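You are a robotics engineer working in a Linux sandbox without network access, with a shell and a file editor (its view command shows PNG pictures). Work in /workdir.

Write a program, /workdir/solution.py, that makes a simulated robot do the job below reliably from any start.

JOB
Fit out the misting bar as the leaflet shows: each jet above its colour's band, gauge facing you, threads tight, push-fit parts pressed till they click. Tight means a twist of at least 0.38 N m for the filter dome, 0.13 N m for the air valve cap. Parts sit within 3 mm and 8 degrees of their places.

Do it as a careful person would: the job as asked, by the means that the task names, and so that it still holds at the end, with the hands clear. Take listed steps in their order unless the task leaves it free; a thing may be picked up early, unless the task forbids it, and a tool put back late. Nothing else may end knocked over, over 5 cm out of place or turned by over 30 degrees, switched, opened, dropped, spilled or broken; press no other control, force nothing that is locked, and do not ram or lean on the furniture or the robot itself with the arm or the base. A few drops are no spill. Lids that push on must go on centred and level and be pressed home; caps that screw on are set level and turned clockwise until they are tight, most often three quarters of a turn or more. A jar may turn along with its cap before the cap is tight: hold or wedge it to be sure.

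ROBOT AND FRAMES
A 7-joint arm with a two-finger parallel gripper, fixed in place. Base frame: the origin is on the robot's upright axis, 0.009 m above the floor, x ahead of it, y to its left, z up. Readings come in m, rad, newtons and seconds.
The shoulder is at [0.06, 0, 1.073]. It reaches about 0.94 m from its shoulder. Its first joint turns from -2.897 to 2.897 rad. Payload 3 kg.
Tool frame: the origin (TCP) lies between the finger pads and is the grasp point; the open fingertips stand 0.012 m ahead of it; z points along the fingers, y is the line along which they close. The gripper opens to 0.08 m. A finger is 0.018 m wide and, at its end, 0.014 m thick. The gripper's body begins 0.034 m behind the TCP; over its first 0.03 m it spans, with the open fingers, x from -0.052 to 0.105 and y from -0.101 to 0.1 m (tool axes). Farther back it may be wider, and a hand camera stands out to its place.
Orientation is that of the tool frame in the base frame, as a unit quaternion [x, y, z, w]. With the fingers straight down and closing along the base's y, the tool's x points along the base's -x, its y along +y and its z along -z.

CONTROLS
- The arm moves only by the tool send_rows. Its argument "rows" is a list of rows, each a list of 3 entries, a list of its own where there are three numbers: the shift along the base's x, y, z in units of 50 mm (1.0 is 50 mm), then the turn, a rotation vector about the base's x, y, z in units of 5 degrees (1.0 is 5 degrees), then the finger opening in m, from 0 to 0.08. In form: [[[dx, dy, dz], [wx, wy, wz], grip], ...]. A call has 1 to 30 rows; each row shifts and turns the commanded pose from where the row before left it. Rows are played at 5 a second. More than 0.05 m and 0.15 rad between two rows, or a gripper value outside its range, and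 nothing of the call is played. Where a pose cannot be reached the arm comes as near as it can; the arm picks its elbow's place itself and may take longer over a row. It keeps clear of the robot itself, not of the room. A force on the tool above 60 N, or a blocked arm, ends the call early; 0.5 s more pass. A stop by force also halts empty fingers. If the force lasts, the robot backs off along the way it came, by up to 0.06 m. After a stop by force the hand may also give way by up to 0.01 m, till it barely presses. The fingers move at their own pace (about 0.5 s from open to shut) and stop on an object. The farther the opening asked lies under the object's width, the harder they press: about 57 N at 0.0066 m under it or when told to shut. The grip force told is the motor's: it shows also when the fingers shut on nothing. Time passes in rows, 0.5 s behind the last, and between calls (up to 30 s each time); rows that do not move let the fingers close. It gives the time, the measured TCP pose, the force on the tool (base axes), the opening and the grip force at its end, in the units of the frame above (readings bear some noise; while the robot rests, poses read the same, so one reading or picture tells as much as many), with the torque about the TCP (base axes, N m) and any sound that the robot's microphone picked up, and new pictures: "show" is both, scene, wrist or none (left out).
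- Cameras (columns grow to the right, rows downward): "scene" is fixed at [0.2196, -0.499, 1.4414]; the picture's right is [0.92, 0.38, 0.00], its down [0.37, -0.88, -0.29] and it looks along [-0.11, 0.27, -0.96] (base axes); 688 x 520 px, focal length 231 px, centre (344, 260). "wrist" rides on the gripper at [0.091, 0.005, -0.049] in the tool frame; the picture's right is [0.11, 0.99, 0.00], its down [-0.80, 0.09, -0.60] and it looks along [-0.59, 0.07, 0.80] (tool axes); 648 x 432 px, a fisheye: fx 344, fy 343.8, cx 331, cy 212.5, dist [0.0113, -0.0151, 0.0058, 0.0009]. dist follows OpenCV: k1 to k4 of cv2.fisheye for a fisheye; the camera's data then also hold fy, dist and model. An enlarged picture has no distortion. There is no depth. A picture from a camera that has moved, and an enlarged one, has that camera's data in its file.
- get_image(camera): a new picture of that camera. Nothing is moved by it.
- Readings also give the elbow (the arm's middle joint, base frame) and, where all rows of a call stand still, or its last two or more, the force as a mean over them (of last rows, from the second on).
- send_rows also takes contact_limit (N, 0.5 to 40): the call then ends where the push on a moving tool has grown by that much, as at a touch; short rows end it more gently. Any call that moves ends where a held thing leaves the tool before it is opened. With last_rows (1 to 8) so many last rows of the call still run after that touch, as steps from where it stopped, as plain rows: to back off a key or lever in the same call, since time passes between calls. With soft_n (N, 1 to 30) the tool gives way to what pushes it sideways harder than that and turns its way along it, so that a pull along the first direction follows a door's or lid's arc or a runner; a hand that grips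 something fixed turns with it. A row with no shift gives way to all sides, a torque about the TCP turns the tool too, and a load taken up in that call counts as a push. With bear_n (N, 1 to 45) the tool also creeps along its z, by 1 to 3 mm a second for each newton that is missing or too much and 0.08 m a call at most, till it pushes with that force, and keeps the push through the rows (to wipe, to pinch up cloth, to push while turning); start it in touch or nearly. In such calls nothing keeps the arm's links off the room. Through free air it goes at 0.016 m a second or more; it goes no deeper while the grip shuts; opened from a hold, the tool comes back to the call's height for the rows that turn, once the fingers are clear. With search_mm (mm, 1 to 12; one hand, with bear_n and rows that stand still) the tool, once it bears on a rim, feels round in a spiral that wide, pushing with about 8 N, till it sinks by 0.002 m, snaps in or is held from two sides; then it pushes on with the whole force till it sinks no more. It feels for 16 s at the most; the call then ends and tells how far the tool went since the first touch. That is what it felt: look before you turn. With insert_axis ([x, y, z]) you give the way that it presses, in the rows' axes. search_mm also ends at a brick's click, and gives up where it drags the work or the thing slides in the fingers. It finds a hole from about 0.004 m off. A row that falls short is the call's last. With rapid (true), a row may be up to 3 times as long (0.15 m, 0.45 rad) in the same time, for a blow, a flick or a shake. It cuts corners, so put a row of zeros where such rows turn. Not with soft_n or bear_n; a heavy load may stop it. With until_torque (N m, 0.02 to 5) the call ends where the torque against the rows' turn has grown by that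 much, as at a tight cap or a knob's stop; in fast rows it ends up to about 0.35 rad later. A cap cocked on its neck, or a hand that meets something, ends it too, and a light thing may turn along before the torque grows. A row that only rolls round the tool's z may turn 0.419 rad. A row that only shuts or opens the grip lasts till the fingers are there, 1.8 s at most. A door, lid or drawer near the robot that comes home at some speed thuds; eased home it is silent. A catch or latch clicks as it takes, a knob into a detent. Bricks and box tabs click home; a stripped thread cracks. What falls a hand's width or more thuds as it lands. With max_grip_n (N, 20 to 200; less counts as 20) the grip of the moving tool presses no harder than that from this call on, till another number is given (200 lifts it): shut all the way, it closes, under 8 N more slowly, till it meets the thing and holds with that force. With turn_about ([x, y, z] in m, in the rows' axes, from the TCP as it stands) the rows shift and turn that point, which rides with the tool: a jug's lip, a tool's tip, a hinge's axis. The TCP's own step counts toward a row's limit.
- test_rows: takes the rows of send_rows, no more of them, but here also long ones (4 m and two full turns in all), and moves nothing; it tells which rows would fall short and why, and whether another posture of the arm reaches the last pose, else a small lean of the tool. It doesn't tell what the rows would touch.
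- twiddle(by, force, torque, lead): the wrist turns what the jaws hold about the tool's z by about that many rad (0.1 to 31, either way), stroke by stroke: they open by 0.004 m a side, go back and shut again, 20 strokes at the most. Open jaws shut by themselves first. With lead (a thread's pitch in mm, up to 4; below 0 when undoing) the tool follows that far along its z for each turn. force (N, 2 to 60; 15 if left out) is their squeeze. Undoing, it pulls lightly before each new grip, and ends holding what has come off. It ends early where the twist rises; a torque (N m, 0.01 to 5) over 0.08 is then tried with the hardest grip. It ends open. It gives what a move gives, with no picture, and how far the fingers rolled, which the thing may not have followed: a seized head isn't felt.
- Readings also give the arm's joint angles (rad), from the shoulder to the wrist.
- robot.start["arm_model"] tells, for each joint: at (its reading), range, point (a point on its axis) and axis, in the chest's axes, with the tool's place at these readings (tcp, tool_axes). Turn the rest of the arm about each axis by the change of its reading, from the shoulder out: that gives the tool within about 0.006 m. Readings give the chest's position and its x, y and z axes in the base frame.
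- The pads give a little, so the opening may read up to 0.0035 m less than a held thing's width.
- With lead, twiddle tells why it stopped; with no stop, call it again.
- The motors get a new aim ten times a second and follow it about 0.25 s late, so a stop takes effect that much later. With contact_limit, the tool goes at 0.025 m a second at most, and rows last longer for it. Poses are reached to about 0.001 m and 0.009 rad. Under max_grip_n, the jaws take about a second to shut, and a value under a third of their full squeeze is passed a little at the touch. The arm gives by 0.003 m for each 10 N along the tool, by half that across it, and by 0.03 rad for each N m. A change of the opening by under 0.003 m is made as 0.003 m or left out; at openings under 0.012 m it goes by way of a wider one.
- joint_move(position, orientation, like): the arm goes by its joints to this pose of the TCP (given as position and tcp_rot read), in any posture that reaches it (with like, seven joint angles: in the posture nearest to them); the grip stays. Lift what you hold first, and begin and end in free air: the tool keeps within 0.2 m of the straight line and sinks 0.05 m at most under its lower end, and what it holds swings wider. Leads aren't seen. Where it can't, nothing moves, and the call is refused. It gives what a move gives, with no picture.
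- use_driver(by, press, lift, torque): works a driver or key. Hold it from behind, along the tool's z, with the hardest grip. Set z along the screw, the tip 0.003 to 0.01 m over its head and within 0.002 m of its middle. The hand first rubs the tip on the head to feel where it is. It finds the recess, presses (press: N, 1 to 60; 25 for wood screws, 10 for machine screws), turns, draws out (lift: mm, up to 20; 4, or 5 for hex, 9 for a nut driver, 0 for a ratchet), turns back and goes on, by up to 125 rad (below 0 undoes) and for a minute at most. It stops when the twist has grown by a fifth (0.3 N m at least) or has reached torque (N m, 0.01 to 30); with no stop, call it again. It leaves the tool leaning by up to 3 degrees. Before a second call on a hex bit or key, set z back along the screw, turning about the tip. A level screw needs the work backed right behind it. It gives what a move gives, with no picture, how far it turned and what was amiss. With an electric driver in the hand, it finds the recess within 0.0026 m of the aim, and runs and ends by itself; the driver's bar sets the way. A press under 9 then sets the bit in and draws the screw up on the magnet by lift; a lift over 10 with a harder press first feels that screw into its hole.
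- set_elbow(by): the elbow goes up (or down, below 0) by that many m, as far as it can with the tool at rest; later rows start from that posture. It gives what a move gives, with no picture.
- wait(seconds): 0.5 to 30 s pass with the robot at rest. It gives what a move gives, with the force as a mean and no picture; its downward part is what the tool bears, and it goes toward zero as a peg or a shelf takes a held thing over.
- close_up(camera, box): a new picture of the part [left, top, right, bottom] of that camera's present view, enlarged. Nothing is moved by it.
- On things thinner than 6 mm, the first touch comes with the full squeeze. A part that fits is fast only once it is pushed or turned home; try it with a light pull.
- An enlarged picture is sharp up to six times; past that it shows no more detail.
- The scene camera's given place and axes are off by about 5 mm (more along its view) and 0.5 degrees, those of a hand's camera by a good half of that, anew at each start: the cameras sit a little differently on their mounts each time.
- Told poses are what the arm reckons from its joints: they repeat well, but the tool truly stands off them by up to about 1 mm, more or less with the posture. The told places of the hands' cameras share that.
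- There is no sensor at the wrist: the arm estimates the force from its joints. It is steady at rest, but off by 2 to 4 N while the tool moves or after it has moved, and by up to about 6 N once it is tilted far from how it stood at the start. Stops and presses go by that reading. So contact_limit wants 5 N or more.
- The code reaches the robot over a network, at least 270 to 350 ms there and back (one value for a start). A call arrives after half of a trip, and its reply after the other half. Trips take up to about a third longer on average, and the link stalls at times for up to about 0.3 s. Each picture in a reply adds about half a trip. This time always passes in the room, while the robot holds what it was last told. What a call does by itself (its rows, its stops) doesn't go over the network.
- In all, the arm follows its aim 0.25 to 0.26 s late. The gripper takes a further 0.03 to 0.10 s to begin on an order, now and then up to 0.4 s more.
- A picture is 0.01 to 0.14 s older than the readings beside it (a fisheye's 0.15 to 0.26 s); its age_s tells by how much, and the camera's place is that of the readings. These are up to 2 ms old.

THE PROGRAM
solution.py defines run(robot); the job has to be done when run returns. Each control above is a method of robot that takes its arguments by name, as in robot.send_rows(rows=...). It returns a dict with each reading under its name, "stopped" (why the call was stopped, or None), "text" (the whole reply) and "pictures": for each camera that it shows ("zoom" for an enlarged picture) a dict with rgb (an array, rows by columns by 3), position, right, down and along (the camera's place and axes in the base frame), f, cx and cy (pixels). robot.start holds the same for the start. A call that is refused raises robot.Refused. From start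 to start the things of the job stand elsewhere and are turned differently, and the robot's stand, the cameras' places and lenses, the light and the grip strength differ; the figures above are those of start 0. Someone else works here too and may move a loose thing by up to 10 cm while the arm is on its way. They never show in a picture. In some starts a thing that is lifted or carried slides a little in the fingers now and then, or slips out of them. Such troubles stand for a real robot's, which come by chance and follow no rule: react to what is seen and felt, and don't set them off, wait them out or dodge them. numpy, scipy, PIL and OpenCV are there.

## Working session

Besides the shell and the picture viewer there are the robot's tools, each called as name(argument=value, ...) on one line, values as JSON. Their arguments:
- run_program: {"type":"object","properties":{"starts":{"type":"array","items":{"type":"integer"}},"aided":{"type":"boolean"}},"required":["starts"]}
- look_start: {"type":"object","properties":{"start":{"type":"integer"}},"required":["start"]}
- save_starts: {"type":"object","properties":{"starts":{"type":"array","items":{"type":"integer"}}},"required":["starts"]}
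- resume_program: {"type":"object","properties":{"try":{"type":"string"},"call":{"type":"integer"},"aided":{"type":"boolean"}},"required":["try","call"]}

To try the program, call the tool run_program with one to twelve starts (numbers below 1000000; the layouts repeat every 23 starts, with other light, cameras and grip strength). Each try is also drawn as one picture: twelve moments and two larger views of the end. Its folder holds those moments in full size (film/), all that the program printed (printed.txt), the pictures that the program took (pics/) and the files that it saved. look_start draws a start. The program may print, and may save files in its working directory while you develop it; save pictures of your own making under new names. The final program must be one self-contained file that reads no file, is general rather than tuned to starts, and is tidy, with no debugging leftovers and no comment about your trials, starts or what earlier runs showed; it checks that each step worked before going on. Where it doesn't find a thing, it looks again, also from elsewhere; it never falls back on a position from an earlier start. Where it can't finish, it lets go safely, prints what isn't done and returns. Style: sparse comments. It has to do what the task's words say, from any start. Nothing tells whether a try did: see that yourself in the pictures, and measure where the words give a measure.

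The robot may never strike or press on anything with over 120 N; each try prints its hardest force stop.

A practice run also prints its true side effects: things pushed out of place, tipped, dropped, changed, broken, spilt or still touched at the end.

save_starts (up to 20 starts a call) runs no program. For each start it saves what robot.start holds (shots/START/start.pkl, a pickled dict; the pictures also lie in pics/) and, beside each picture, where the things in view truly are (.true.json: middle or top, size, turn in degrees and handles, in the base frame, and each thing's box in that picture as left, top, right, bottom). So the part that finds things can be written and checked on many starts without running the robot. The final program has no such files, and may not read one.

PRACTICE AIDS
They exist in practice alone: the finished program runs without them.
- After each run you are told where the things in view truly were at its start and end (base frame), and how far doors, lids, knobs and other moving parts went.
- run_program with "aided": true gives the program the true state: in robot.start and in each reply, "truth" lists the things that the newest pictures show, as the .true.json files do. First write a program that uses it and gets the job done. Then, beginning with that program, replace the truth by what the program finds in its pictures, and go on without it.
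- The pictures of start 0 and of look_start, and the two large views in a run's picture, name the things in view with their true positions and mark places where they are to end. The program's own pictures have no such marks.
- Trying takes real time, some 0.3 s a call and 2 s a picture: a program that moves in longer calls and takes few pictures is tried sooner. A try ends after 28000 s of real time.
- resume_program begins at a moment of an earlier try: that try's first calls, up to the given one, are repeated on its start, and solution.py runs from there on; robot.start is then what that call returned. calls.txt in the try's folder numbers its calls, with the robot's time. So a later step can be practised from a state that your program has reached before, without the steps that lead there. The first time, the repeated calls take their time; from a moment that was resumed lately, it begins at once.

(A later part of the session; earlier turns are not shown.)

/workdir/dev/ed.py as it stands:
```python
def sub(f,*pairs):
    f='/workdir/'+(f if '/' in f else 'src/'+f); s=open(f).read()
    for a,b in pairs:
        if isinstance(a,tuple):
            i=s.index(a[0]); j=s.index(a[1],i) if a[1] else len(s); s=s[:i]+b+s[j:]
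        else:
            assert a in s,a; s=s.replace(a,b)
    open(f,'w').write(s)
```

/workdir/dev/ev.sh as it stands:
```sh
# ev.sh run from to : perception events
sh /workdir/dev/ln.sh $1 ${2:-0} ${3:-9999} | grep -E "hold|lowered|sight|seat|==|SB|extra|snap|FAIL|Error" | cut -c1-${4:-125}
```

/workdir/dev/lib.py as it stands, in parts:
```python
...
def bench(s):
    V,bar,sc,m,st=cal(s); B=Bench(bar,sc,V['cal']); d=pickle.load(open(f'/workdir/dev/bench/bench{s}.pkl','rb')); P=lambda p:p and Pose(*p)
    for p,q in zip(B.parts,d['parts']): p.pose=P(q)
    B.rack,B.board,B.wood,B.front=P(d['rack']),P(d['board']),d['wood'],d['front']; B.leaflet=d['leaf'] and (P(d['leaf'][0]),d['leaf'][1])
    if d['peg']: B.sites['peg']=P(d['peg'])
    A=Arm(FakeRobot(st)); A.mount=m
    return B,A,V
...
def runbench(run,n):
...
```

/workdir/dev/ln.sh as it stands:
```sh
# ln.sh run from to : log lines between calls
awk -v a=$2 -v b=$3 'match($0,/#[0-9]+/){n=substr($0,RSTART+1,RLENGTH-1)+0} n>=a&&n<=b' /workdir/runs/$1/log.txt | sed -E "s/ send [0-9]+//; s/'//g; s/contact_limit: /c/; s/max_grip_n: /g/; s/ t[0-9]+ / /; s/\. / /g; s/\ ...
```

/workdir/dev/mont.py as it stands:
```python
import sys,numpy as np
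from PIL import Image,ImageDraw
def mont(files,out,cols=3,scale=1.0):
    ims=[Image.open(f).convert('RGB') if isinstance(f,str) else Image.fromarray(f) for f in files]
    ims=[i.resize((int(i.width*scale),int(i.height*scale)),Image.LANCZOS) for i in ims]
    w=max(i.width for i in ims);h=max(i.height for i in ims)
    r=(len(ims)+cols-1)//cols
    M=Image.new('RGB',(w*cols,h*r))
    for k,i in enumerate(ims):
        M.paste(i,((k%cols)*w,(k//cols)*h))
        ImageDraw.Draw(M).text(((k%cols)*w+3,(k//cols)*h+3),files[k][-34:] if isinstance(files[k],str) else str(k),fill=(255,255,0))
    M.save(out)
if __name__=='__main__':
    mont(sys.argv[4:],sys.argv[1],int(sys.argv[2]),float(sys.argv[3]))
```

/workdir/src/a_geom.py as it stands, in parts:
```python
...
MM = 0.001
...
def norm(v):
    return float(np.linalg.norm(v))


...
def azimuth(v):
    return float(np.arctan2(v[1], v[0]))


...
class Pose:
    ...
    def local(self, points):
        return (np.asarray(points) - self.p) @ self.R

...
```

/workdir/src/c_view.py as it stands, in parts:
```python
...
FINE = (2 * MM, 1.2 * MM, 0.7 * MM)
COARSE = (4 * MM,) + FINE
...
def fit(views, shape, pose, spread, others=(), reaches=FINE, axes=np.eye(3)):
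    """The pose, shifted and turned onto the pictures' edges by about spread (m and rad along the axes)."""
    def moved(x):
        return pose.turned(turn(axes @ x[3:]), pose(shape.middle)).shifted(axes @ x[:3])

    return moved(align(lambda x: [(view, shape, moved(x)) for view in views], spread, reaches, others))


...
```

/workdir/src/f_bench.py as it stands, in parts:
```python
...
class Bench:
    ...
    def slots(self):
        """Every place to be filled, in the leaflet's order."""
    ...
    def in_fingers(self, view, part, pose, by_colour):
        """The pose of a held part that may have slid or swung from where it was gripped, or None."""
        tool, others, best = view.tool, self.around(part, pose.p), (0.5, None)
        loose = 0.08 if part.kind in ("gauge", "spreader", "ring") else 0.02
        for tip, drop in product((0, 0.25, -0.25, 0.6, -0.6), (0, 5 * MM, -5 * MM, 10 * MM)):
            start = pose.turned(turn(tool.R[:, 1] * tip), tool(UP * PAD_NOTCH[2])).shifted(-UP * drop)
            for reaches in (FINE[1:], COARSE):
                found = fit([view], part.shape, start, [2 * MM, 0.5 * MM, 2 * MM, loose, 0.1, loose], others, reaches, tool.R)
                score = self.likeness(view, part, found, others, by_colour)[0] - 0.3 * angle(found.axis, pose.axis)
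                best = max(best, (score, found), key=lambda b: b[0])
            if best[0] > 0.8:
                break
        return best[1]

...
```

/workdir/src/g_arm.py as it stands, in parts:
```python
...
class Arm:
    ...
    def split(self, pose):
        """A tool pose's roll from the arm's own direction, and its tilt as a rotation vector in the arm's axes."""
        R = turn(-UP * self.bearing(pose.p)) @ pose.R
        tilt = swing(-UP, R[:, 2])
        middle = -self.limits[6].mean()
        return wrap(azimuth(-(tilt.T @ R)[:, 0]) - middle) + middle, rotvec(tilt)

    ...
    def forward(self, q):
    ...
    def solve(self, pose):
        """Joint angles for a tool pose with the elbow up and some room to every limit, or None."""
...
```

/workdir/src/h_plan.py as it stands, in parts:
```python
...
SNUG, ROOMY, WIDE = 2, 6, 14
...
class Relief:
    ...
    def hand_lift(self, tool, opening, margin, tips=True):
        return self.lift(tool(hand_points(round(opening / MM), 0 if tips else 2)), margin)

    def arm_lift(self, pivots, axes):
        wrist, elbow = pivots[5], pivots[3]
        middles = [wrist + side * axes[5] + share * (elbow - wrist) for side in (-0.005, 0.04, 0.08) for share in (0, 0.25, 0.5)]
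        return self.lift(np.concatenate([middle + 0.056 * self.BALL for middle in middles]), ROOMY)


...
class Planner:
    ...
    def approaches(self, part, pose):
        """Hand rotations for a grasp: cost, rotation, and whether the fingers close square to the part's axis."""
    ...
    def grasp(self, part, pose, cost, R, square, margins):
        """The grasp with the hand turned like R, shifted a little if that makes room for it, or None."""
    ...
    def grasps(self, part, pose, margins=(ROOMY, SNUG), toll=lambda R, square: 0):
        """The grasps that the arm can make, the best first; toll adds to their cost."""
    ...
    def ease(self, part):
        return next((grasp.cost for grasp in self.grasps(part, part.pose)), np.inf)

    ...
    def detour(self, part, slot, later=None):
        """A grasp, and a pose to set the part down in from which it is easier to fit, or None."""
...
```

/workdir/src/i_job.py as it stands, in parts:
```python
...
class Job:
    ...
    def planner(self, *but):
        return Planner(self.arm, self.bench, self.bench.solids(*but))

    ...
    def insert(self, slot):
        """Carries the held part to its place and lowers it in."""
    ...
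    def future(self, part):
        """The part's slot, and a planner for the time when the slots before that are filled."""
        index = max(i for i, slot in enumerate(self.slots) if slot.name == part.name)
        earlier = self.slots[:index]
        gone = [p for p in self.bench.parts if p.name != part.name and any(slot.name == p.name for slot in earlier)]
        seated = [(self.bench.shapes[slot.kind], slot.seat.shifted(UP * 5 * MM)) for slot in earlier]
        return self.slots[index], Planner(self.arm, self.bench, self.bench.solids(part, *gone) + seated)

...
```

resume_program(try="038_start31", call=409)

```text
start 31: the program ran to its end; ended at 1000 s after 21 calls; force stops 0; side effects: none; picture: runs/042_start31/film.png
truly, at the start (base frame, m): seal ring middle [0.16, 0.625, 0.775], turned -15.0 degrees; valve float middle [0.689, 0.355, 0.765], turned 167.0 degrees; mesh cartridge middle [0.042, 0.765, 0.778], turned -174.0 degrees; filter dome middle [0.303, 0.504, 0.773], turned 91.0 degrees; air valve cap middle [0.667, 0.16, 0.759], turned -104.0 degrees; small pressure gauge middle [0.171, 0.466, 0.758], turned 57.0 degrees; mist riser middle [0.426, 0.41, 0.793], turned -148.0 degrees; mist riser middle [0.485, 0.384, 0.793], turned -70.0 degrees; mist riser middle [0.544, 0.358, 0.793], turned -75.0 degrees; mist riser middle [0.603, 0.332, 0.793], turned -165.0 degrees; blue jet middle [0.712, 0.319, 0.755], turned 40.0 degrees; orange jet middle [0.454, 0.267, 0.755], turned 149.0 degrees; green jet middle [0.518, 0.456, 0.755], turned 9.0 degrees; red jet middle [0.734, 0.563, 0.755], turned 122.0 degrees; mist spreader middle [0.34, 0.593, 0.756], turned -5.0 degrees; mist spreader middle [0.152, 0.776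, 0.756], turned 60.0 degrees
truly, at the end (base frame, m): seal ring middle [0.305, 0.713, 0.81], turned 96.0 degrees; filter dome middle [0.305, 0.713, 0.847], turned -19.0 degrees; air valve cap middle [0.639, 0.454, 0.832], turned 139.0 degrees; small pressure gauge middle [0.364, 0.667, 0.83], turned -38.0 degrees; mist riser middle [0.426, 0.41, 0.793], turned -148.0 degrees; mist riser middle [0.485, 0.384, 0.793], turned -70.0 degrees; mist riser middle [0.544, 0.358, 0.793], turned -75.0 degrees; mist riser middle [0.603, 0.332, 0.793], turned -165.0 degrees; blue jet middle [0.712, 0.319, 0.755], turned 40.0 degrees; orange jet middle [0.454, 0.267, 0.755], turned 149.0 degrees; green jet middle [0.518, 0.456, 0.755], turned 9.0 degrees; red jet middle [0.734, 0.563, 0.755], turned 122.0 degrees; mist spreader middle [0.34, 0.593, 0.756], turned -5.0 degrees; mist spreader middle [0.152, 0.776, 0.756], turned 60.0 degrees; mist spreader middle [0.363, 0.439, 0.756], turned 78.0 degrees; mist spreader middle [0.41, 0.535, 0.756], turned -148.0 degrees
```

```bash
cd /workdir; sh dev/ev.sh 042_start31 | head -30; cat /tmp/t6.txt
```

```text
== #1 slot 5 gauge [-69.8 -0.7 50.4] tilt 0.9 az 45
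 sight#4 gauge 0.92 [-69.6 0.7 50.6] tilt 1.4 az -72 moved [0.2 1.4 0.2]
 hold#10 gauge 1.17 d [ 0.16 -0.12 0.46] rot [ 1 1.31 -0.17] grip [ 2.58 -0.12 19.99]
 lowered#13: calls 1 tool-lowest [-1.5 0.1 0.2] allowed 1.0 lean 9
 #15 [-68.3 -0.2 113 ] F [-2 5 12] w22.8 g31.0 snap 
 seat#19 gauge 0.98 [-70.3 -0.3 49.2] tilt 1.2 az 3 moved [-0.8 -0.3 0 ]
0 17s @0jet:D1.3x @0jet:D3.5x
1 20s gau:D2.5x jet:D1.1x
3 25s @0spr:D0.0 jet:D1.6
2 40s DRAG@0spreader[ -4. -12.   0.] @0spr:D0.8 jet:D1.2x jet:D1.9x
4 30s @0jet:D1.5x jet:D1.3x
5 19s @0jet:D2.1x @6spr:D0.8
6 15s @0jet:D3.1x
7 47s DRAG@0red jet[-4. -7.  0.] @0jet:D3.8x jet:D1.6x jet:D2.3x
9 15s jet:3.0
10 13s @0jet:D2.3x
8 68s jet:D1.5x NONE:red jet[287. 145.   8.]
11 14s @0spr:D0.4 jet:2.9
12 13s dom:2.6
14 18s @0jet:D1.6x dom:2.6 jet:2.7 jet:2.7
13 26s @0spr:D0.6 DRAG@0blue jet[ 25. -17.   0.] @0jet:D1.6x
16 17s jet:2.4 jet:2.4
17 27s @0dom:D0.7 @0gau:D1.9x @0jet:D2.9x jet:D1.4x
15 46s @0cap:D1.6 @0spr:D0.5 jet:D3.2x jet:D1.6x
18 15s gau:D1.5x jet:2.9
19 15s dom:D1.1
21 31s DRAG@0spreader[-30. -33.   0.] DRAG@0red jet[-40.  21.   0.] @0jet:D2.6x dom:D1.4 gau:D1.1 jet:2.8 jet:D1.2x
20 34s jet:D1.3x jet:D1.7x
22 50s DRAG@0blue jet[-43.  12.   0.] @7jet:D0.8 jet:D2.4x jet:D2.7x
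```

```bash
cd /workdir; sh dev/ln.sh 041_start44 1 16 | cut -c1-130; cat > /tmp/t.py <<'EOF'
import sys; sys.path.insert(0,'/workdir/dev')
from lib import *
B,A,V=bench(8)
J=Job.__new__(Job); J.arm,J.bench,J.slots=A,B,B.slots()
p=[p for p in B.parts if p.name=='red jet'][0]; P=J.planner(p); slot,later=J.future(p)
print(norm(p.pose(p.shape.middle)-A.shoulder),P.ease(p),later.ease(p))
for g in islice(P.grasps(p,p.pose),4): print(g.cost,g.square,B.bar.R.T@g.tool.axis)
print(P.detour(p,slot,later))
EOF
python /tmp/t.py; python dev/mont.py /tmp/m.png 2 0.7 runs/041_start44/d014* runs/041_start44/d015*
```

```text
== #1 slot 5 gauge [-61.3 -0.5 44.8] tilt 1.1 az 92
 #2 [-58.3 -9.6 151.7] F [-0 0 -1] w50.8 g0.1 
 #3 [-61.2 0.2 146.8] F [-1 -0 0] w44.8 g0.1 
 dial []
 sight#4 gauge 0.94 [-60.4 0.5 44.6] tilt 1.0 az -163 moved [ 0.9 1 -0.2]
 #5 [-61.2 -0.3 147.1] F [2 1 0] w44.8 g0.0 
 #6 set_ 0 {by: 0.3} [-60.9 0.2 146.8] F [ 3 0 -0] w44.8 g0.0 
 extra {out of reach, approached as far as arm can: row 1} q [ 0.99 0.88 0.02 1.21 -0.03 1.06 -1.55]
 dial []
 sight#7 gauge 0.97 [-62 0.1 44.9] tilt 0.7 az 19 moved [-1.6 -0.4 0.3]
 #8 [-60.9 0.2 135.3] F [ 2 0 -1] w36.8 g0.1 
 #9 {c9} [-60.7 0.3 97.3] F [2 1 1] w36.8 g0.0 
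 #10 {g200} [-60.8 0.2 97.5] F [2 0 2] w20.8 g45.0 
 #11 {c40} [-60.9 0.1 120.5] F [ 1 -0 -0] w20.8 g44.8 
 #12 [-60.6 0.4 113.9] F [ 1 1 -2] w20.8 g44.8 
 #13 [-60.7 0.3 114 ] F [ 1 1 -2] w20.8 g45.2 
 hold#14 gauge 0.57 d [-0.47 0.18 -0.54] rot [ 0.41 3.4 -0.25] grip [-0.47 0.18 7.97]
 mouth#15 [0 0 0] q [ 1.32 1 -0.5 1.19 0.48 1.07 1.61]
 #16 [-61.7 0.2 110.4] F [ 2 -1 0] w20.8 g45.7 
0.9343387187106359 inf inf
None
```

View /tmp/m.png

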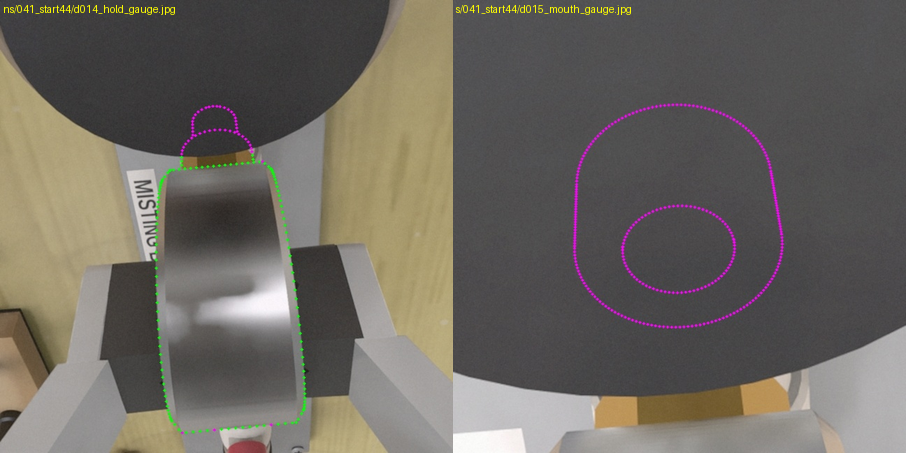

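```bash
cd /workdir; cat > /tmp/e1.py <<'EOF'
import sys; sys.path.insert(0,'/workdir/dev')
from ed import sub
sub('f_bench.py',('''            for reaches in (FINE[1:], COARSE):
                found = fit([view], part.shape, start, [2 * MM, 0.5 * MM, 2 * MM, loose, 0.1, loose], others, reaches, tool.R)''',
'''            for reaches, play in ((FINE, 0.002), (COARSE, 0.1)):
                found = fit([view], part.shape, start, [2 * MM, 0.5 * MM, 2 * MM, loose, play, loose], others, reaches, tool.R)'''))
EOF
python /tmp/e1.py; ls -d runs/*start8; cat > /tmp/t.py <<'EOF'
import sys; sys.path.insert(0,'/workdir/dev')
from lib import *
for B,A in (bench(8)[:2],runbench('038_start31',35)):
  J=Job.__new__(Job); J.arm,J.bench,J.slots=A,B,B.slots()
  p=[p for p in B.parts if p.name=='red jet'][0]; P=J.planner(p); slot,later=J.future(p)
  print(B.bar.local(p.pose.p),B.bar.R.T@p.pose.axis,norm(p.pose(p.shape.middle)-A.shoulder),P.ease(p),later.ease(p),B.bar.local(B.leaflet[0].p),B.leaflet[1],azimuth(B.bar.R.T@B.leaflet[0].R[:,0]),B.bar.local(A.shoulder))
  out=[]
  for c,R,sq in P.approaches(p,p.pose):
    g=P.grasp(p,p.pose,c,R,sq,(ROOMY,SNUG))
    t=g.tool if g else Pose(p.pose(p.shape.middle),R)
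    q=A.solve(t)
    if q is not None: out.append((round(c,1),bool(g),round(P.relief.arm_lift(*A.forward(q)[1:]),3),A.split(t)[1].round(2)[:2].tolist(),round(P.relief.hand_lift(t,.025,SNUG),3)))
  print(len(out),out[:8])
EOF
python /tmp/t.py
```

```text
runs/009_start8
runs/023_start8
[0.2714 0.1508 0.0083] [ 0.9344 -0.3563 -0.0003] 0.9343387187106359 inf inf [-0.2476  0.2273  0.    ] 0.436 -0.24434609527920617 [ 0.1002 -0.7135  0.3266]
35 [(np.float64(2.0), False, 0.034, [-0.4, -0.69], 0.105), (np.float64(1.0), False, 0.032, [-0.31, -0.72], 0.089), (np.float64(1.6), False, 0.033, [-0.21, -0.77], 0.066), (np.float64(0.5), False, 0.024, [-0.12, -0.78], 0.059), (np.float64(1.1), False, 0.034, [-0.23, -0.76], 0.093), (np.float64(1.1), False, 0.016, [-0.0, -0.8], 0.06), (np.float64(1.0), False, 0.012, [0.09, -0.78], 0.102), (np.float64(1.6), False, 0.016, [-0.03, -0.8], 0.102)]
[0.2714 0.1498 0.0083] [ 0.9323 -0.3613  0.016 ] 0.9335353664365005 inf inf [-0.2437  0.2263  0.    ] 0.432 -0.24434609527920614 [ 0.1001 -0.7135  0.3275]
39 [(np.float64(2.0), False, 0.032, [-0.4, -0.69], 0.104), (np.float64(1.0), False, 0.031, [-0.32, -0.72], 0.086), (np.float64(1.6), False, 0.032, [-0.21, -0.77], 0.063), (np.float64(0.5), False, 0.023, [-0.12, -0.78], 0.06), (np.float64(1.1), False, 0.033, [-0.24, -0.76], 0.097), (np.float64(1.1), False, 0.016, [-0.01, -0.8], 0.06), (np.float64(1.0), False, 0.012, [0.08, -0.78], 0.102), (np.float64(1.6), False, 0.017, [-0.03, -0.8], 0.102)]
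```

```bash
cd /workdir; wc -l src/*.py; ls runs | tail -20
```

```text
    86 src/a_geom.py
    99 src/b_lathe.py
   229 src/c_view.py
    83 src/d_models.py
    89 src/e_bar.py
   418 src/f_bench.py
   186 src/g_arm.py
   274 src/h_plan.py
   514 src/i_job.py
  1978 total
035_start6
035_start9
036_start1
037_start10
038_start23
038_start25
038_start26
038_start27
038_start28
038_start30
038_start31
038_start35
038_start36
038_start40
038_start44
038_start45
039_start28
040_start25
041_start44
042_start31
```

```bash
cd /workdir; cat src/a_geom.py src/b_lathe.py src/c_view.py
```

```text
"""Fits out the misting bar: finds each part with the hand camera, stands it upright and seats it."""
from collections import namedtuple
from functools import cached_property, lru_cache
from heapq import heapify, heappop, heappush
from itertools import islice, permutations, product

import cv2
import numpy as np
from scipy.optimize import least_squares
from scipy.spatial.transform import Rotation

MM = 0.001
EX, EY, UP = np.eye(3)


# ---------------------------------------------------------------- geometry

def unit(v):
    v = np.asarray(v, float)
    return v / (np.linalg.norm(v, axis=-1, keepdims=True) + 1e-12)


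def norm(v):
    return float(np.linalg.norm(v))


def turn(rotvec):
    return cv2.Rodrigues(np.asarray(rotvec, float))[0]


def rotvec(R):
    return Rotation.from_matrix(R).as_rotvec()


def angle(a, b):
    return float(np.arctan2(norm(np.cross(a, b)), np.dot(a, b)))


def swing(a, b):
    """The shortest rotation that takes direction a to direction b."""
    axis = np.cross(a, b)
    if norm(axis) < 1e-9:
        axis = np.cross(a, EX if abs(a[0]) < 0.9 else EY)
    return turn(unit(axis) * angle(a, b))


def heading(azimuth):
    return np.array([np.cos(azimuth), np.sin(azimuth), 0.0])


def azimuth(v):
    return float(np.arctan2(v[1], v[0]))


def wrap(a):
    return (a + np.pi) % (2 * np.pi) - np.pi


class Pose:
    def __init__(self, p=(0, 0, 0), R=None):
        self.p = np.array(p, float)
        self.R = np.eye(3) if R is None else np.array(R, float)

    def __mul__(self, other):
        return Pose(self.p + self.R @ other.p, self.R @ other.R)

    def __call__(self, points):
        return np.asarray(points) @ self.R.T + self.p

    @property
    def axis(self):
        return self.R[:, 2]

    def inv(self):
        return Pose(-self.p @ self.R, self.R.T)

    def local(self, points):
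        return (np.asarray(points) - self.p) @ self.R

    def shifted(self, d):
        return Pose(self.p + d, self.R)

    def turned(self, R, about):
        return Pose(about + R @ (self.p - about), R @ self.R)


class Lathe:
    """A turned solid. The profile is (radius, height) in mm, counter-clockwise round the material;
    creases are the corners that also show where they are not on the outline."""

    def __init__(self, profile, creases=(), place=None, scale=1.0):
        self.v = np.array(profile, float) * MM * scale
        self.creases = list(creases)
        place = place or Pose()
        self.place = Pose(place.p * scale, place.R)
        self.d = np.roll(self.v, -1, 0) - self.v
        self.n = unit(np.stack([self.d[:, 1], -self.d[:, 0]], 1))

    def crossings(self, P, D):
        """Distances along the rays P + t D at which they pass the surface (nan where they don't)."""
        (r0, h0), (dr, dh) = self.v.T, self.d.T
        flat = np.abs(dh) < 1e-6
        k = dr / np.where(flat, 1, dh)
        pz, dz = P[:, 2:], D[:, 2:]
        pp, pd, dd = [(a[:, :2] * b[:, :2]).sum(1, keepdims=True) for a, b in ((P, P), (P, D), (D, D))]
        rp = r0 + k * (pz - h0)
        a, b, c = dd - (k * dz) ** 2, pd - rp * k * dz, pp - rp ** 2
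        with np.errstate(all="ignore"):
            root = np.sqrt(b * b - a * c)
            hits = []
            for t in ((-b + root) / a, (-b - root) / a):
                u = (pz + t * dz - h0) / dh
                hits.append(np.where(~flat & (u >= 0) & (u <= 1), t, np.nan))
            t = (h0 - pz) / dz
            u = (np.sqrt(pp + 2 * t * pd + t * t * dd) - r0) / dr
            hits.append(np.where(flat & (u >= 0) & (u <= 1), t, np.nan))
        return np.concatenate(hits, 1)

    def edges(self, eye, step):
        """Points, tangents and outward normals of the edges that may show from eye."""
        er, phi = np.hypot(eye[0], eye[1]), azimuth(eye)
        rows = []
        for i, ((r, h), d, n) in enumerate(zip(self.v, self.d, self.n)):
            before = self.n[i - 1]
            if r > 0:
                t = np.linspace(-np.pi, np.pi, max(12, int(2 * np.pi * r / step)), endpoint=False)
                a, b = [m[0] * (er * np.cos(t) - r) + m[1] * (eye[2] - h) > 0 for m in (before, n)]
                convex = before[0] * n[1] - before[1] * n[0] > 0
                t = t[((a != b) & convex) | (a & b & (i in self.creases))]
                rows.append(np.column_stack([t, np.tile([r, h, 0, 0, 1, *unit(before + n), i], (len(t), 1))]))
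            if abs(n[0]) > 1e-3 and max(r, r + d[0]) > 0:
                cos = (r - n[1] * (eye[2] - h) / n[0]) / max(er, 1e-6)
                count = int(np.hypot(*d) / step + 0.5)
                if abs(cos) < 1 and count:
                    u = (np.arange(count) + 0.5) / count
                    for t in (np.arccos(cos), -np.arccos(cos)):
                        rows.append(np.column_stack([np.full(count, t), r + u * d[0], h + u * d[1],
                                                     np.tile([*unit(d), 0, *n], (count, 1)), i + u]))
        t, r, h, tr, th, around, nr, nh, where = np.concatenate(rows).T
        c, s = np.cos(t + phi), np.sin(t + phi)
        return (np.stack([r * c, r * s, h], 1), np.stack([tr * c - around * s, tr * s + around * c, th], 1),
                np.stack([nr * c, nr * s, nh], 1), where)

    def surface(self, step):
        points = []
        for v, d in zip(self.v, self.d):
            for u in np.arange(0, 1, step / max(np.hypot(*d), step)):
                r, h = v + u * d
                t = np.linspace(0, 2 * np.pi, int(2 * np.pi * r / step) + 1, endpoint=False)
                points.append(np.stack([r * np.cos(t), r * np.sin(t), np.full(len(t), h)], 1))
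        return self.place(np.concatenate(points))


class Shape:
    """One or more turned solids in one frame; z is the way up once fitted."""

    def __init__(self, *lathes):
        self.lathes = lathes
        self.points = np.concatenate([lathe.surface(3 * MM) for lathe in lathes])
        low, self.height = self.points[:, 2].min(), self.points[:, 2].max()
        self.middle = UP * (low + self.height) / 2
        self.radius = np.hypot(*self.points[:, :2].T).max()
        self.reach = np.linalg.norm(self.points - self.middle, axis=1).max()

    @cached_property
    def skin(self):
        return np.concatenate([lathe.surface(1.5 * MM) for lathe in self.lathes])

    def crossings(self, P, eye):
        D = unit(eye - P)
        return np.concatenate([l.crossings(l.place.local(P), D @ l.place.R) for l in self.lathes], 1)

    def edges(self, eye, step):
        """Visible edge points, their tangents and normals, and which of them lie on the outline."""
        found = []
        for k, lathe in enumerate(self.lathes):
            P, T, N, where = lathe.edges(lathe.place.local(eye), step)
            found.append((lathe.place(P), T @ lathe.place.R.T, N @ lathe.place.R.T, where + 100 * k))
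        P, T, N, where = [np.concatenate(x) for x in zip(*found)]
        t = self.crossings(P + N * 0.05 * MM, eye)
        seen = ~(t > 0).any(1)
        self.where = where[seen]
        return P[seen], T[seen], N[seen], ~(t[seen] < 0).any(1)


# ---------------------------------------------------------------- pictures

FINE = (2 * MM, 1.2 * MM, 0.7 * MM)
COARSE = (4 * MM,) + FINE


class View:
    """A picture with its camera. mount is the hand camera's correction (shift, turn) in tool axes."""

    def __init__(self, pic, tool=None, mount=None, opening=0.08):
        self.rgb = pic["rgb"]
        self.f = np.array([pic["f"], pic.get("fy", pic["f"])])
        self.c = np.array([pic["cx"], pic["cy"]])
        self.dist = np.array(pic["dist"]) if pic.get("model") == "fisheye" else None
        self.told = Pose(pic["position"], np.array([pic["right"], pic["down"], pic["along"]]).T)
        self.size = np.array(self.rgb.shape[1::-1])
        self.tool, self.opening, self.cam = tool, opening, self.told
        self.cache = {}
        if mount is not None:
            self.remount(mount)

    def remount(self, mount):
        R = self.tool.R
        self.cam = Pose(self.told.p + R @ mount[:3], turn(R @ mount[3:]) @ self.told.R)

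    def bend(self, t):
        return 1 + sum(k * t ** (2 * i + 2) for i, k in enumerate(self.dist))

    def project(self, points):
        d = self.cam.local(points)
        if self.dist is None:
            xy = d[..., :2] / np.maximum(d[..., 2:], 1e-4)
        else:
            r = np.linalg.norm(d[..., :2], axis=-1, keepdims=True) + 1e-12
            t = np.arctan2(r, d[..., 2:])
            xy = d[..., :2] / r * t * self.bend(np.minimum(t, 1.4))
        return xy * self.f + self.c - 0.5

    def ray(self, uv):
        xy = (np.asarray(uv, float) + 0.5 - self.c) / self.f
        z = np.ones_like(xy[..., :1])
        if self.dist is not None:
            t = r = np.linalg.norm(xy, axis=-1, keepdims=True) + 1e-12
            for _ in range(6):
                t = r / self.bend(t)
            xy, z = xy / r * np.sin(t), np.cos(t)
        return unit(np.concatenate([xy, z], -1) @ self.cam.R.T)

    def at_height(self, uv, z):
        d = self.ray(uv)
        return self.cam.p + d * (z - self.cam.p[2]) / np.minimum(d[..., 2:], -1e-3)

    def inside(self, uv, margin=0):
        return np.all((uv >= margin) & (uv <= self.size - 1 - margin), axis=-1)

    def centrality(self, uv):
        return 1 - 0.5 * np.abs(2 * uv / self.size - 1).max() ** 4

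    def covers(self, part, uv):
        middle = part.pose(part.shape.middle)
        return norm(self.project(middle) - uv) * self.pixel(middle) < part.shape.radius

    def pixel(self, point):
        """The size of a pixel at that point, in m."""
        return norm(point - self.cam.p) / self.f[0]

    def smooth(self, sigma):
        if sigma not in self.cache:
            self.cache[sigma] = cv2.GaussianBlur(self.rgb.astype(np.float32), (0, 0), sigma)
        return self.cache[sigma]


def sample(image, uv):
    uv = np.asarray(uv, np.float32)
    flat = uv.reshape(len(uv), -1, 2)
    out = cv2.remap(image, flat, None, cv2.INTER_LINEAR, borderMode=cv2.BORDER_REPLICATE)
    return out.reshape(uv.shape[:-1] + image.shape[2:])


def hidden(points, eye, others):
    """Which points lie behind one of the (shape, pose) pairs."""
    out = np.zeros(len(points), bool)
    for shape, pose in others:
        middle = pose(shape.middle) - eye
        near = np.linalg.norm(np.cross(unit(points - eye), middle), axis=1) < shape.reach
        if near.any():
            out[near] |= (shape.crossings(pose.local(points[near]), pose.local(eye)) > 0.3 * MM).any(1)
    return out


def behind_hand(view, points):
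    if view.tool is None or not len(points):
        return np.zeros(len(points), bool)
    eye, ends = view.tool.local(view.cam.p), view.tool.local(points)
    out = np.zeros(len(points), bool)
    near = unit(ends - eye)[:, 0] < -0.6
    rays = ends[near] - eye + 1e-12
    for low, high in hand_boxes(view.opening)[:SEEN_BOXES]:
        a, b = (low - 0.7 * MM - eye) / rays, (high + 0.7 * MM - eye) / rays
        out[near] |= np.maximum(np.minimum(a, b).max(1), 0) < np.minimum(np.maximum(a, b).min(1), 1)
    return out


class Match:
    """A shape's edges in one view, each with the strongest picture edges within reach (m) of it."""

    def __init__(self, view, shape, pose, reach, others=()):
        self.view = view
        self.pixel = view.pixel(pose(shape.middle))
        step = max(shape.reach / 28, 1.5 * self.pixel)
        P, T, N, outline = shape.edges(pose.local(view.cam.p), step)
        W = pose(P)
        uv = view.project(W)
        keep = view.inside(uv, 4) & ~behind_hand(view, W) & ~hidden(W, view.cam.p, others)
        self.where = shape.where[keep]
        self.share = keep.mean()
        self.P, self.outline, self.uv = P[keep], outline[keep], uv[keep]
        self.count = int(keep.sum())
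        if not self.count:
            return
        t = unit(view.project(pose(self.P + 1e-5 * T[keep])) - self.uv)
        n = t[:, ::-1] * [1, -1]
        self.n = n * np.sign(((view.project(pose(self.P + 1e-5 * N[keep])) - self.uv) * n).sum(1) + 1e-12)[:, None]
        span = max(reach / self.pixel, 3.5)
        blur = 0.8 if span < 14 else 1.5 if span < 40 else 3.0
        stride = blur * 0.6
        along = np.arange(-int(span / stride) - 2, int(span / stride) + 3) * stride
        line = self.uv[:, None] + along[:, None] * self.n[:, None]
        rgb = sum(sample(view.smooth(blur), line + k * 1.6 * blur * t[:, None]) for k in (-1, 0, 1)) / 3
        d = rgb[:, 2:] - rgb[:, :-2]
        grey = d.mean(2, keepdims=True)
        g = np.sqrt(grey[..., 0] ** 2 + 2 * ((d - grey) ** 2).sum(2))
        a, b, c = g[:, :-2], g[:, 1:-1], g[:, 2:]
        strength = np.where((b > a) & (b >= c), b / (rgb[:, 2:-2].mean(2) + 25), 0)
        best = np.argsort(-strength, 1)[:, :3]
        a, b, c, self.strength = [np.take_along_axis(x, best, 1) for x in (a, b, c, strength)]
        self.offset = along[2:-2][best] + stride * np.clip(0.5 * (a - c) / np.minimum(a - 2 * b + c, -1e-6), -1, 1)
        self.weight = (np.clip((self.strength - 0.012) / 0.05, 0, 1)
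                       * np.sqrt(self.strength / (self.strength[:, :1] + 1e-9)))

    def moved(self, pose):
        return ((self.view.project(pose(self.P)) - self.uv) * self.n).sum(1)

    def support(self, slack=0.35 * MM):
        width = max(slack / self.pixel, 0.8)
        return (np.sqrt(self.weight) * np.exp(-0.5 * (self.offset / width) ** 4)).max(1)


def align(scene, prior, reaches, others=()):
    """Finds the numbers x for which scene(x), a list of (view, shape, pose), lies on the pictures' edges."""
    prior = np.array(prior, float)
    x = np.zeros(len(prior))
    for reach in reaches:
        matches = [Match(view, shape, pose, reach, others) for view, shape, pose in scene(x)]
        used = [m for m in matches if m.count]
        if not used:
            break
        columns = []
        for nudge in np.diag(prior * 1e-3):
            columns.append(np.concatenate([m.moved(s[2]) for m, s in zip(matches, scene(x + nudge)) if m.count]) * 1e3)
        J = np.array(columns).T
        offset, weight = [np.concatenate([getattr(m, k) for m in used]) for k in ("offset", "weight")]
        pixel = np.concatenate([np.full(m.count, m.pixel) for m in used])
        step = np.zeros(len(x))
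        for narrow in (0.7, 0.5, 0.4, 0.3, 0.25, 0.2):
            sigma = np.maximum(reach * narrow / pixel, 0.7)
            w = weight * np.exp(-0.5 * ((offset - (J @ step)[:, None]) / sigma[:, None]) ** 2)
            w /= (w.sum(1, keepdims=True) + 0.15) * 4 * sigma[:, None] ** 2
            step = np.linalg.solve(J.T @ (J * w.sum(1)[:, None]) + np.eye(len(x)), J.T @ (w * offset).sum(1) - x / prior)
        x = x + step * prior
    return x


def fit(views, shape, pose, spread, others=(), reaches=FINE, axes=np.eye(3)):
    """The pose, shifted and turned onto the pictures' edges by about spread (m and rad along the axes)."""
    def moved(x):
        return pose.turned(turn(axes @ x[3:]), pose(shape.middle)).shifted(axes @ x[:3])

    return moved(align(lambda x: [(view, shape, moved(x)) for view in views], spread, reaches, others))


class Hunt:
    """Slides a shape's edges over a coarse crop of a view, up to radius (m) from a point."""

    def __init__(self, view, shape, point, radius, tint=None, others=()):
        self.view, self.shape, self.others = view, shape, others
        pixel = view.pixel(point)
        self.cell = max(min(shape.reach / 24, shape.radius / 9), pixel)
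        self.k = self.cell / pixel
        self.slide = int(radius / self.cell) + 1
        half = self.slide + int(1.9 * shape.reach / self.cell) + 4
        self.size = 2 * half + 1
        self.corner = view.project(point) - half * self.k
        uv = self.corner + np.stack(np.meshgrid(*[np.arange(self.size)] * 2), -1) * self.k
        rgb = sample(view.smooth(0.8 if self.k < 2.5 else 1.5 if self.k < 5 else 3.0), uv)
        seen = view.inside(uv, self.k).astype(np.float32)
        gy, gx = np.gradient(rgb, axis=(0, 1))
        ty, tx = np.gradient(tint(rgb).astype(np.float32)) if tint else (0 * seen, 0 * seen)
        level = rgb.mean(2) + 25
        turns = np.arange(16) * np.pi / 8
        slopes = []
        for a in turns[:8]:
            d = gx * np.float32(np.cos(a)) + gy * np.float32(np.sin(a))
            grey = d.mean(2, keepdims=True)
            slopes.append(np.sqrt(grey[..., 0] ** 2 + 2 * ((d - grey) ** 2).sum(2)) / level)
        edges = [np.maximum(slopes[i] - 1.5 * slopes[i - 4], 0) / (slopes[i] + 0.035) * seen for i in range(8)] * 2
        steps = [np.clip(-2.2 * (tx * np.cos(a) + ty * np.sin(a)), -0.3, 1) * seen for a in turns]
        outlines = [(e + s) / 2 for e, s in zip(edges, steps)] if tint else edges
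        self.maps = [cv2.GaussianBlur(m.astype(np.float32), (0, 0), 0.6) for m in edges + outlines]

    def best(self, pose):
        """The best score of the shape turned like pose, and the pixel of its middle there."""
        view, width = self.view, 2 * self.slide + 1
        P, T, N, outline = self.shape.edges(pose.local(view.cam.p), 1.6 * self.cell)
        uv = view.project(pose(P))
        n = (view.project(pose(P + 1e-5 * T)) - uv)[:, ::-1] * [1, -1]
        n *= np.sign(((view.project(pose(P + 1e-5 * N)) - uv) * n).sum(1) + 1e-18)[:, None]
        index = np.round(np.arctan2(n[:, 1], n[:, 0]) * 8 / np.pi).astype(int) % 16 + 16 * outline
        at = np.round((uv - self.corner) / self.k).astype(int) - self.slide
        keep = ((at >= 0) & (at + width <= self.size)).all(1)
        keep &= ~behind_hand(view, pose(P)) & ~hidden(pose(P), view.cam.p, self.others)
        total = np.zeros((width, width), np.float32)
        for (u, v), i in zip(at[keep], index[keep]):
            total += self.maps[i][v:v + width, u:u + width]
        _, score, _, spot = cv2.minMaxLoc(total)
        return (score / max(keep.sum(), 0.5 * len(keep)),
                view.project(pose(self.shape.middle)) + (np.array(spot) - self.slide) * self.k)
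```

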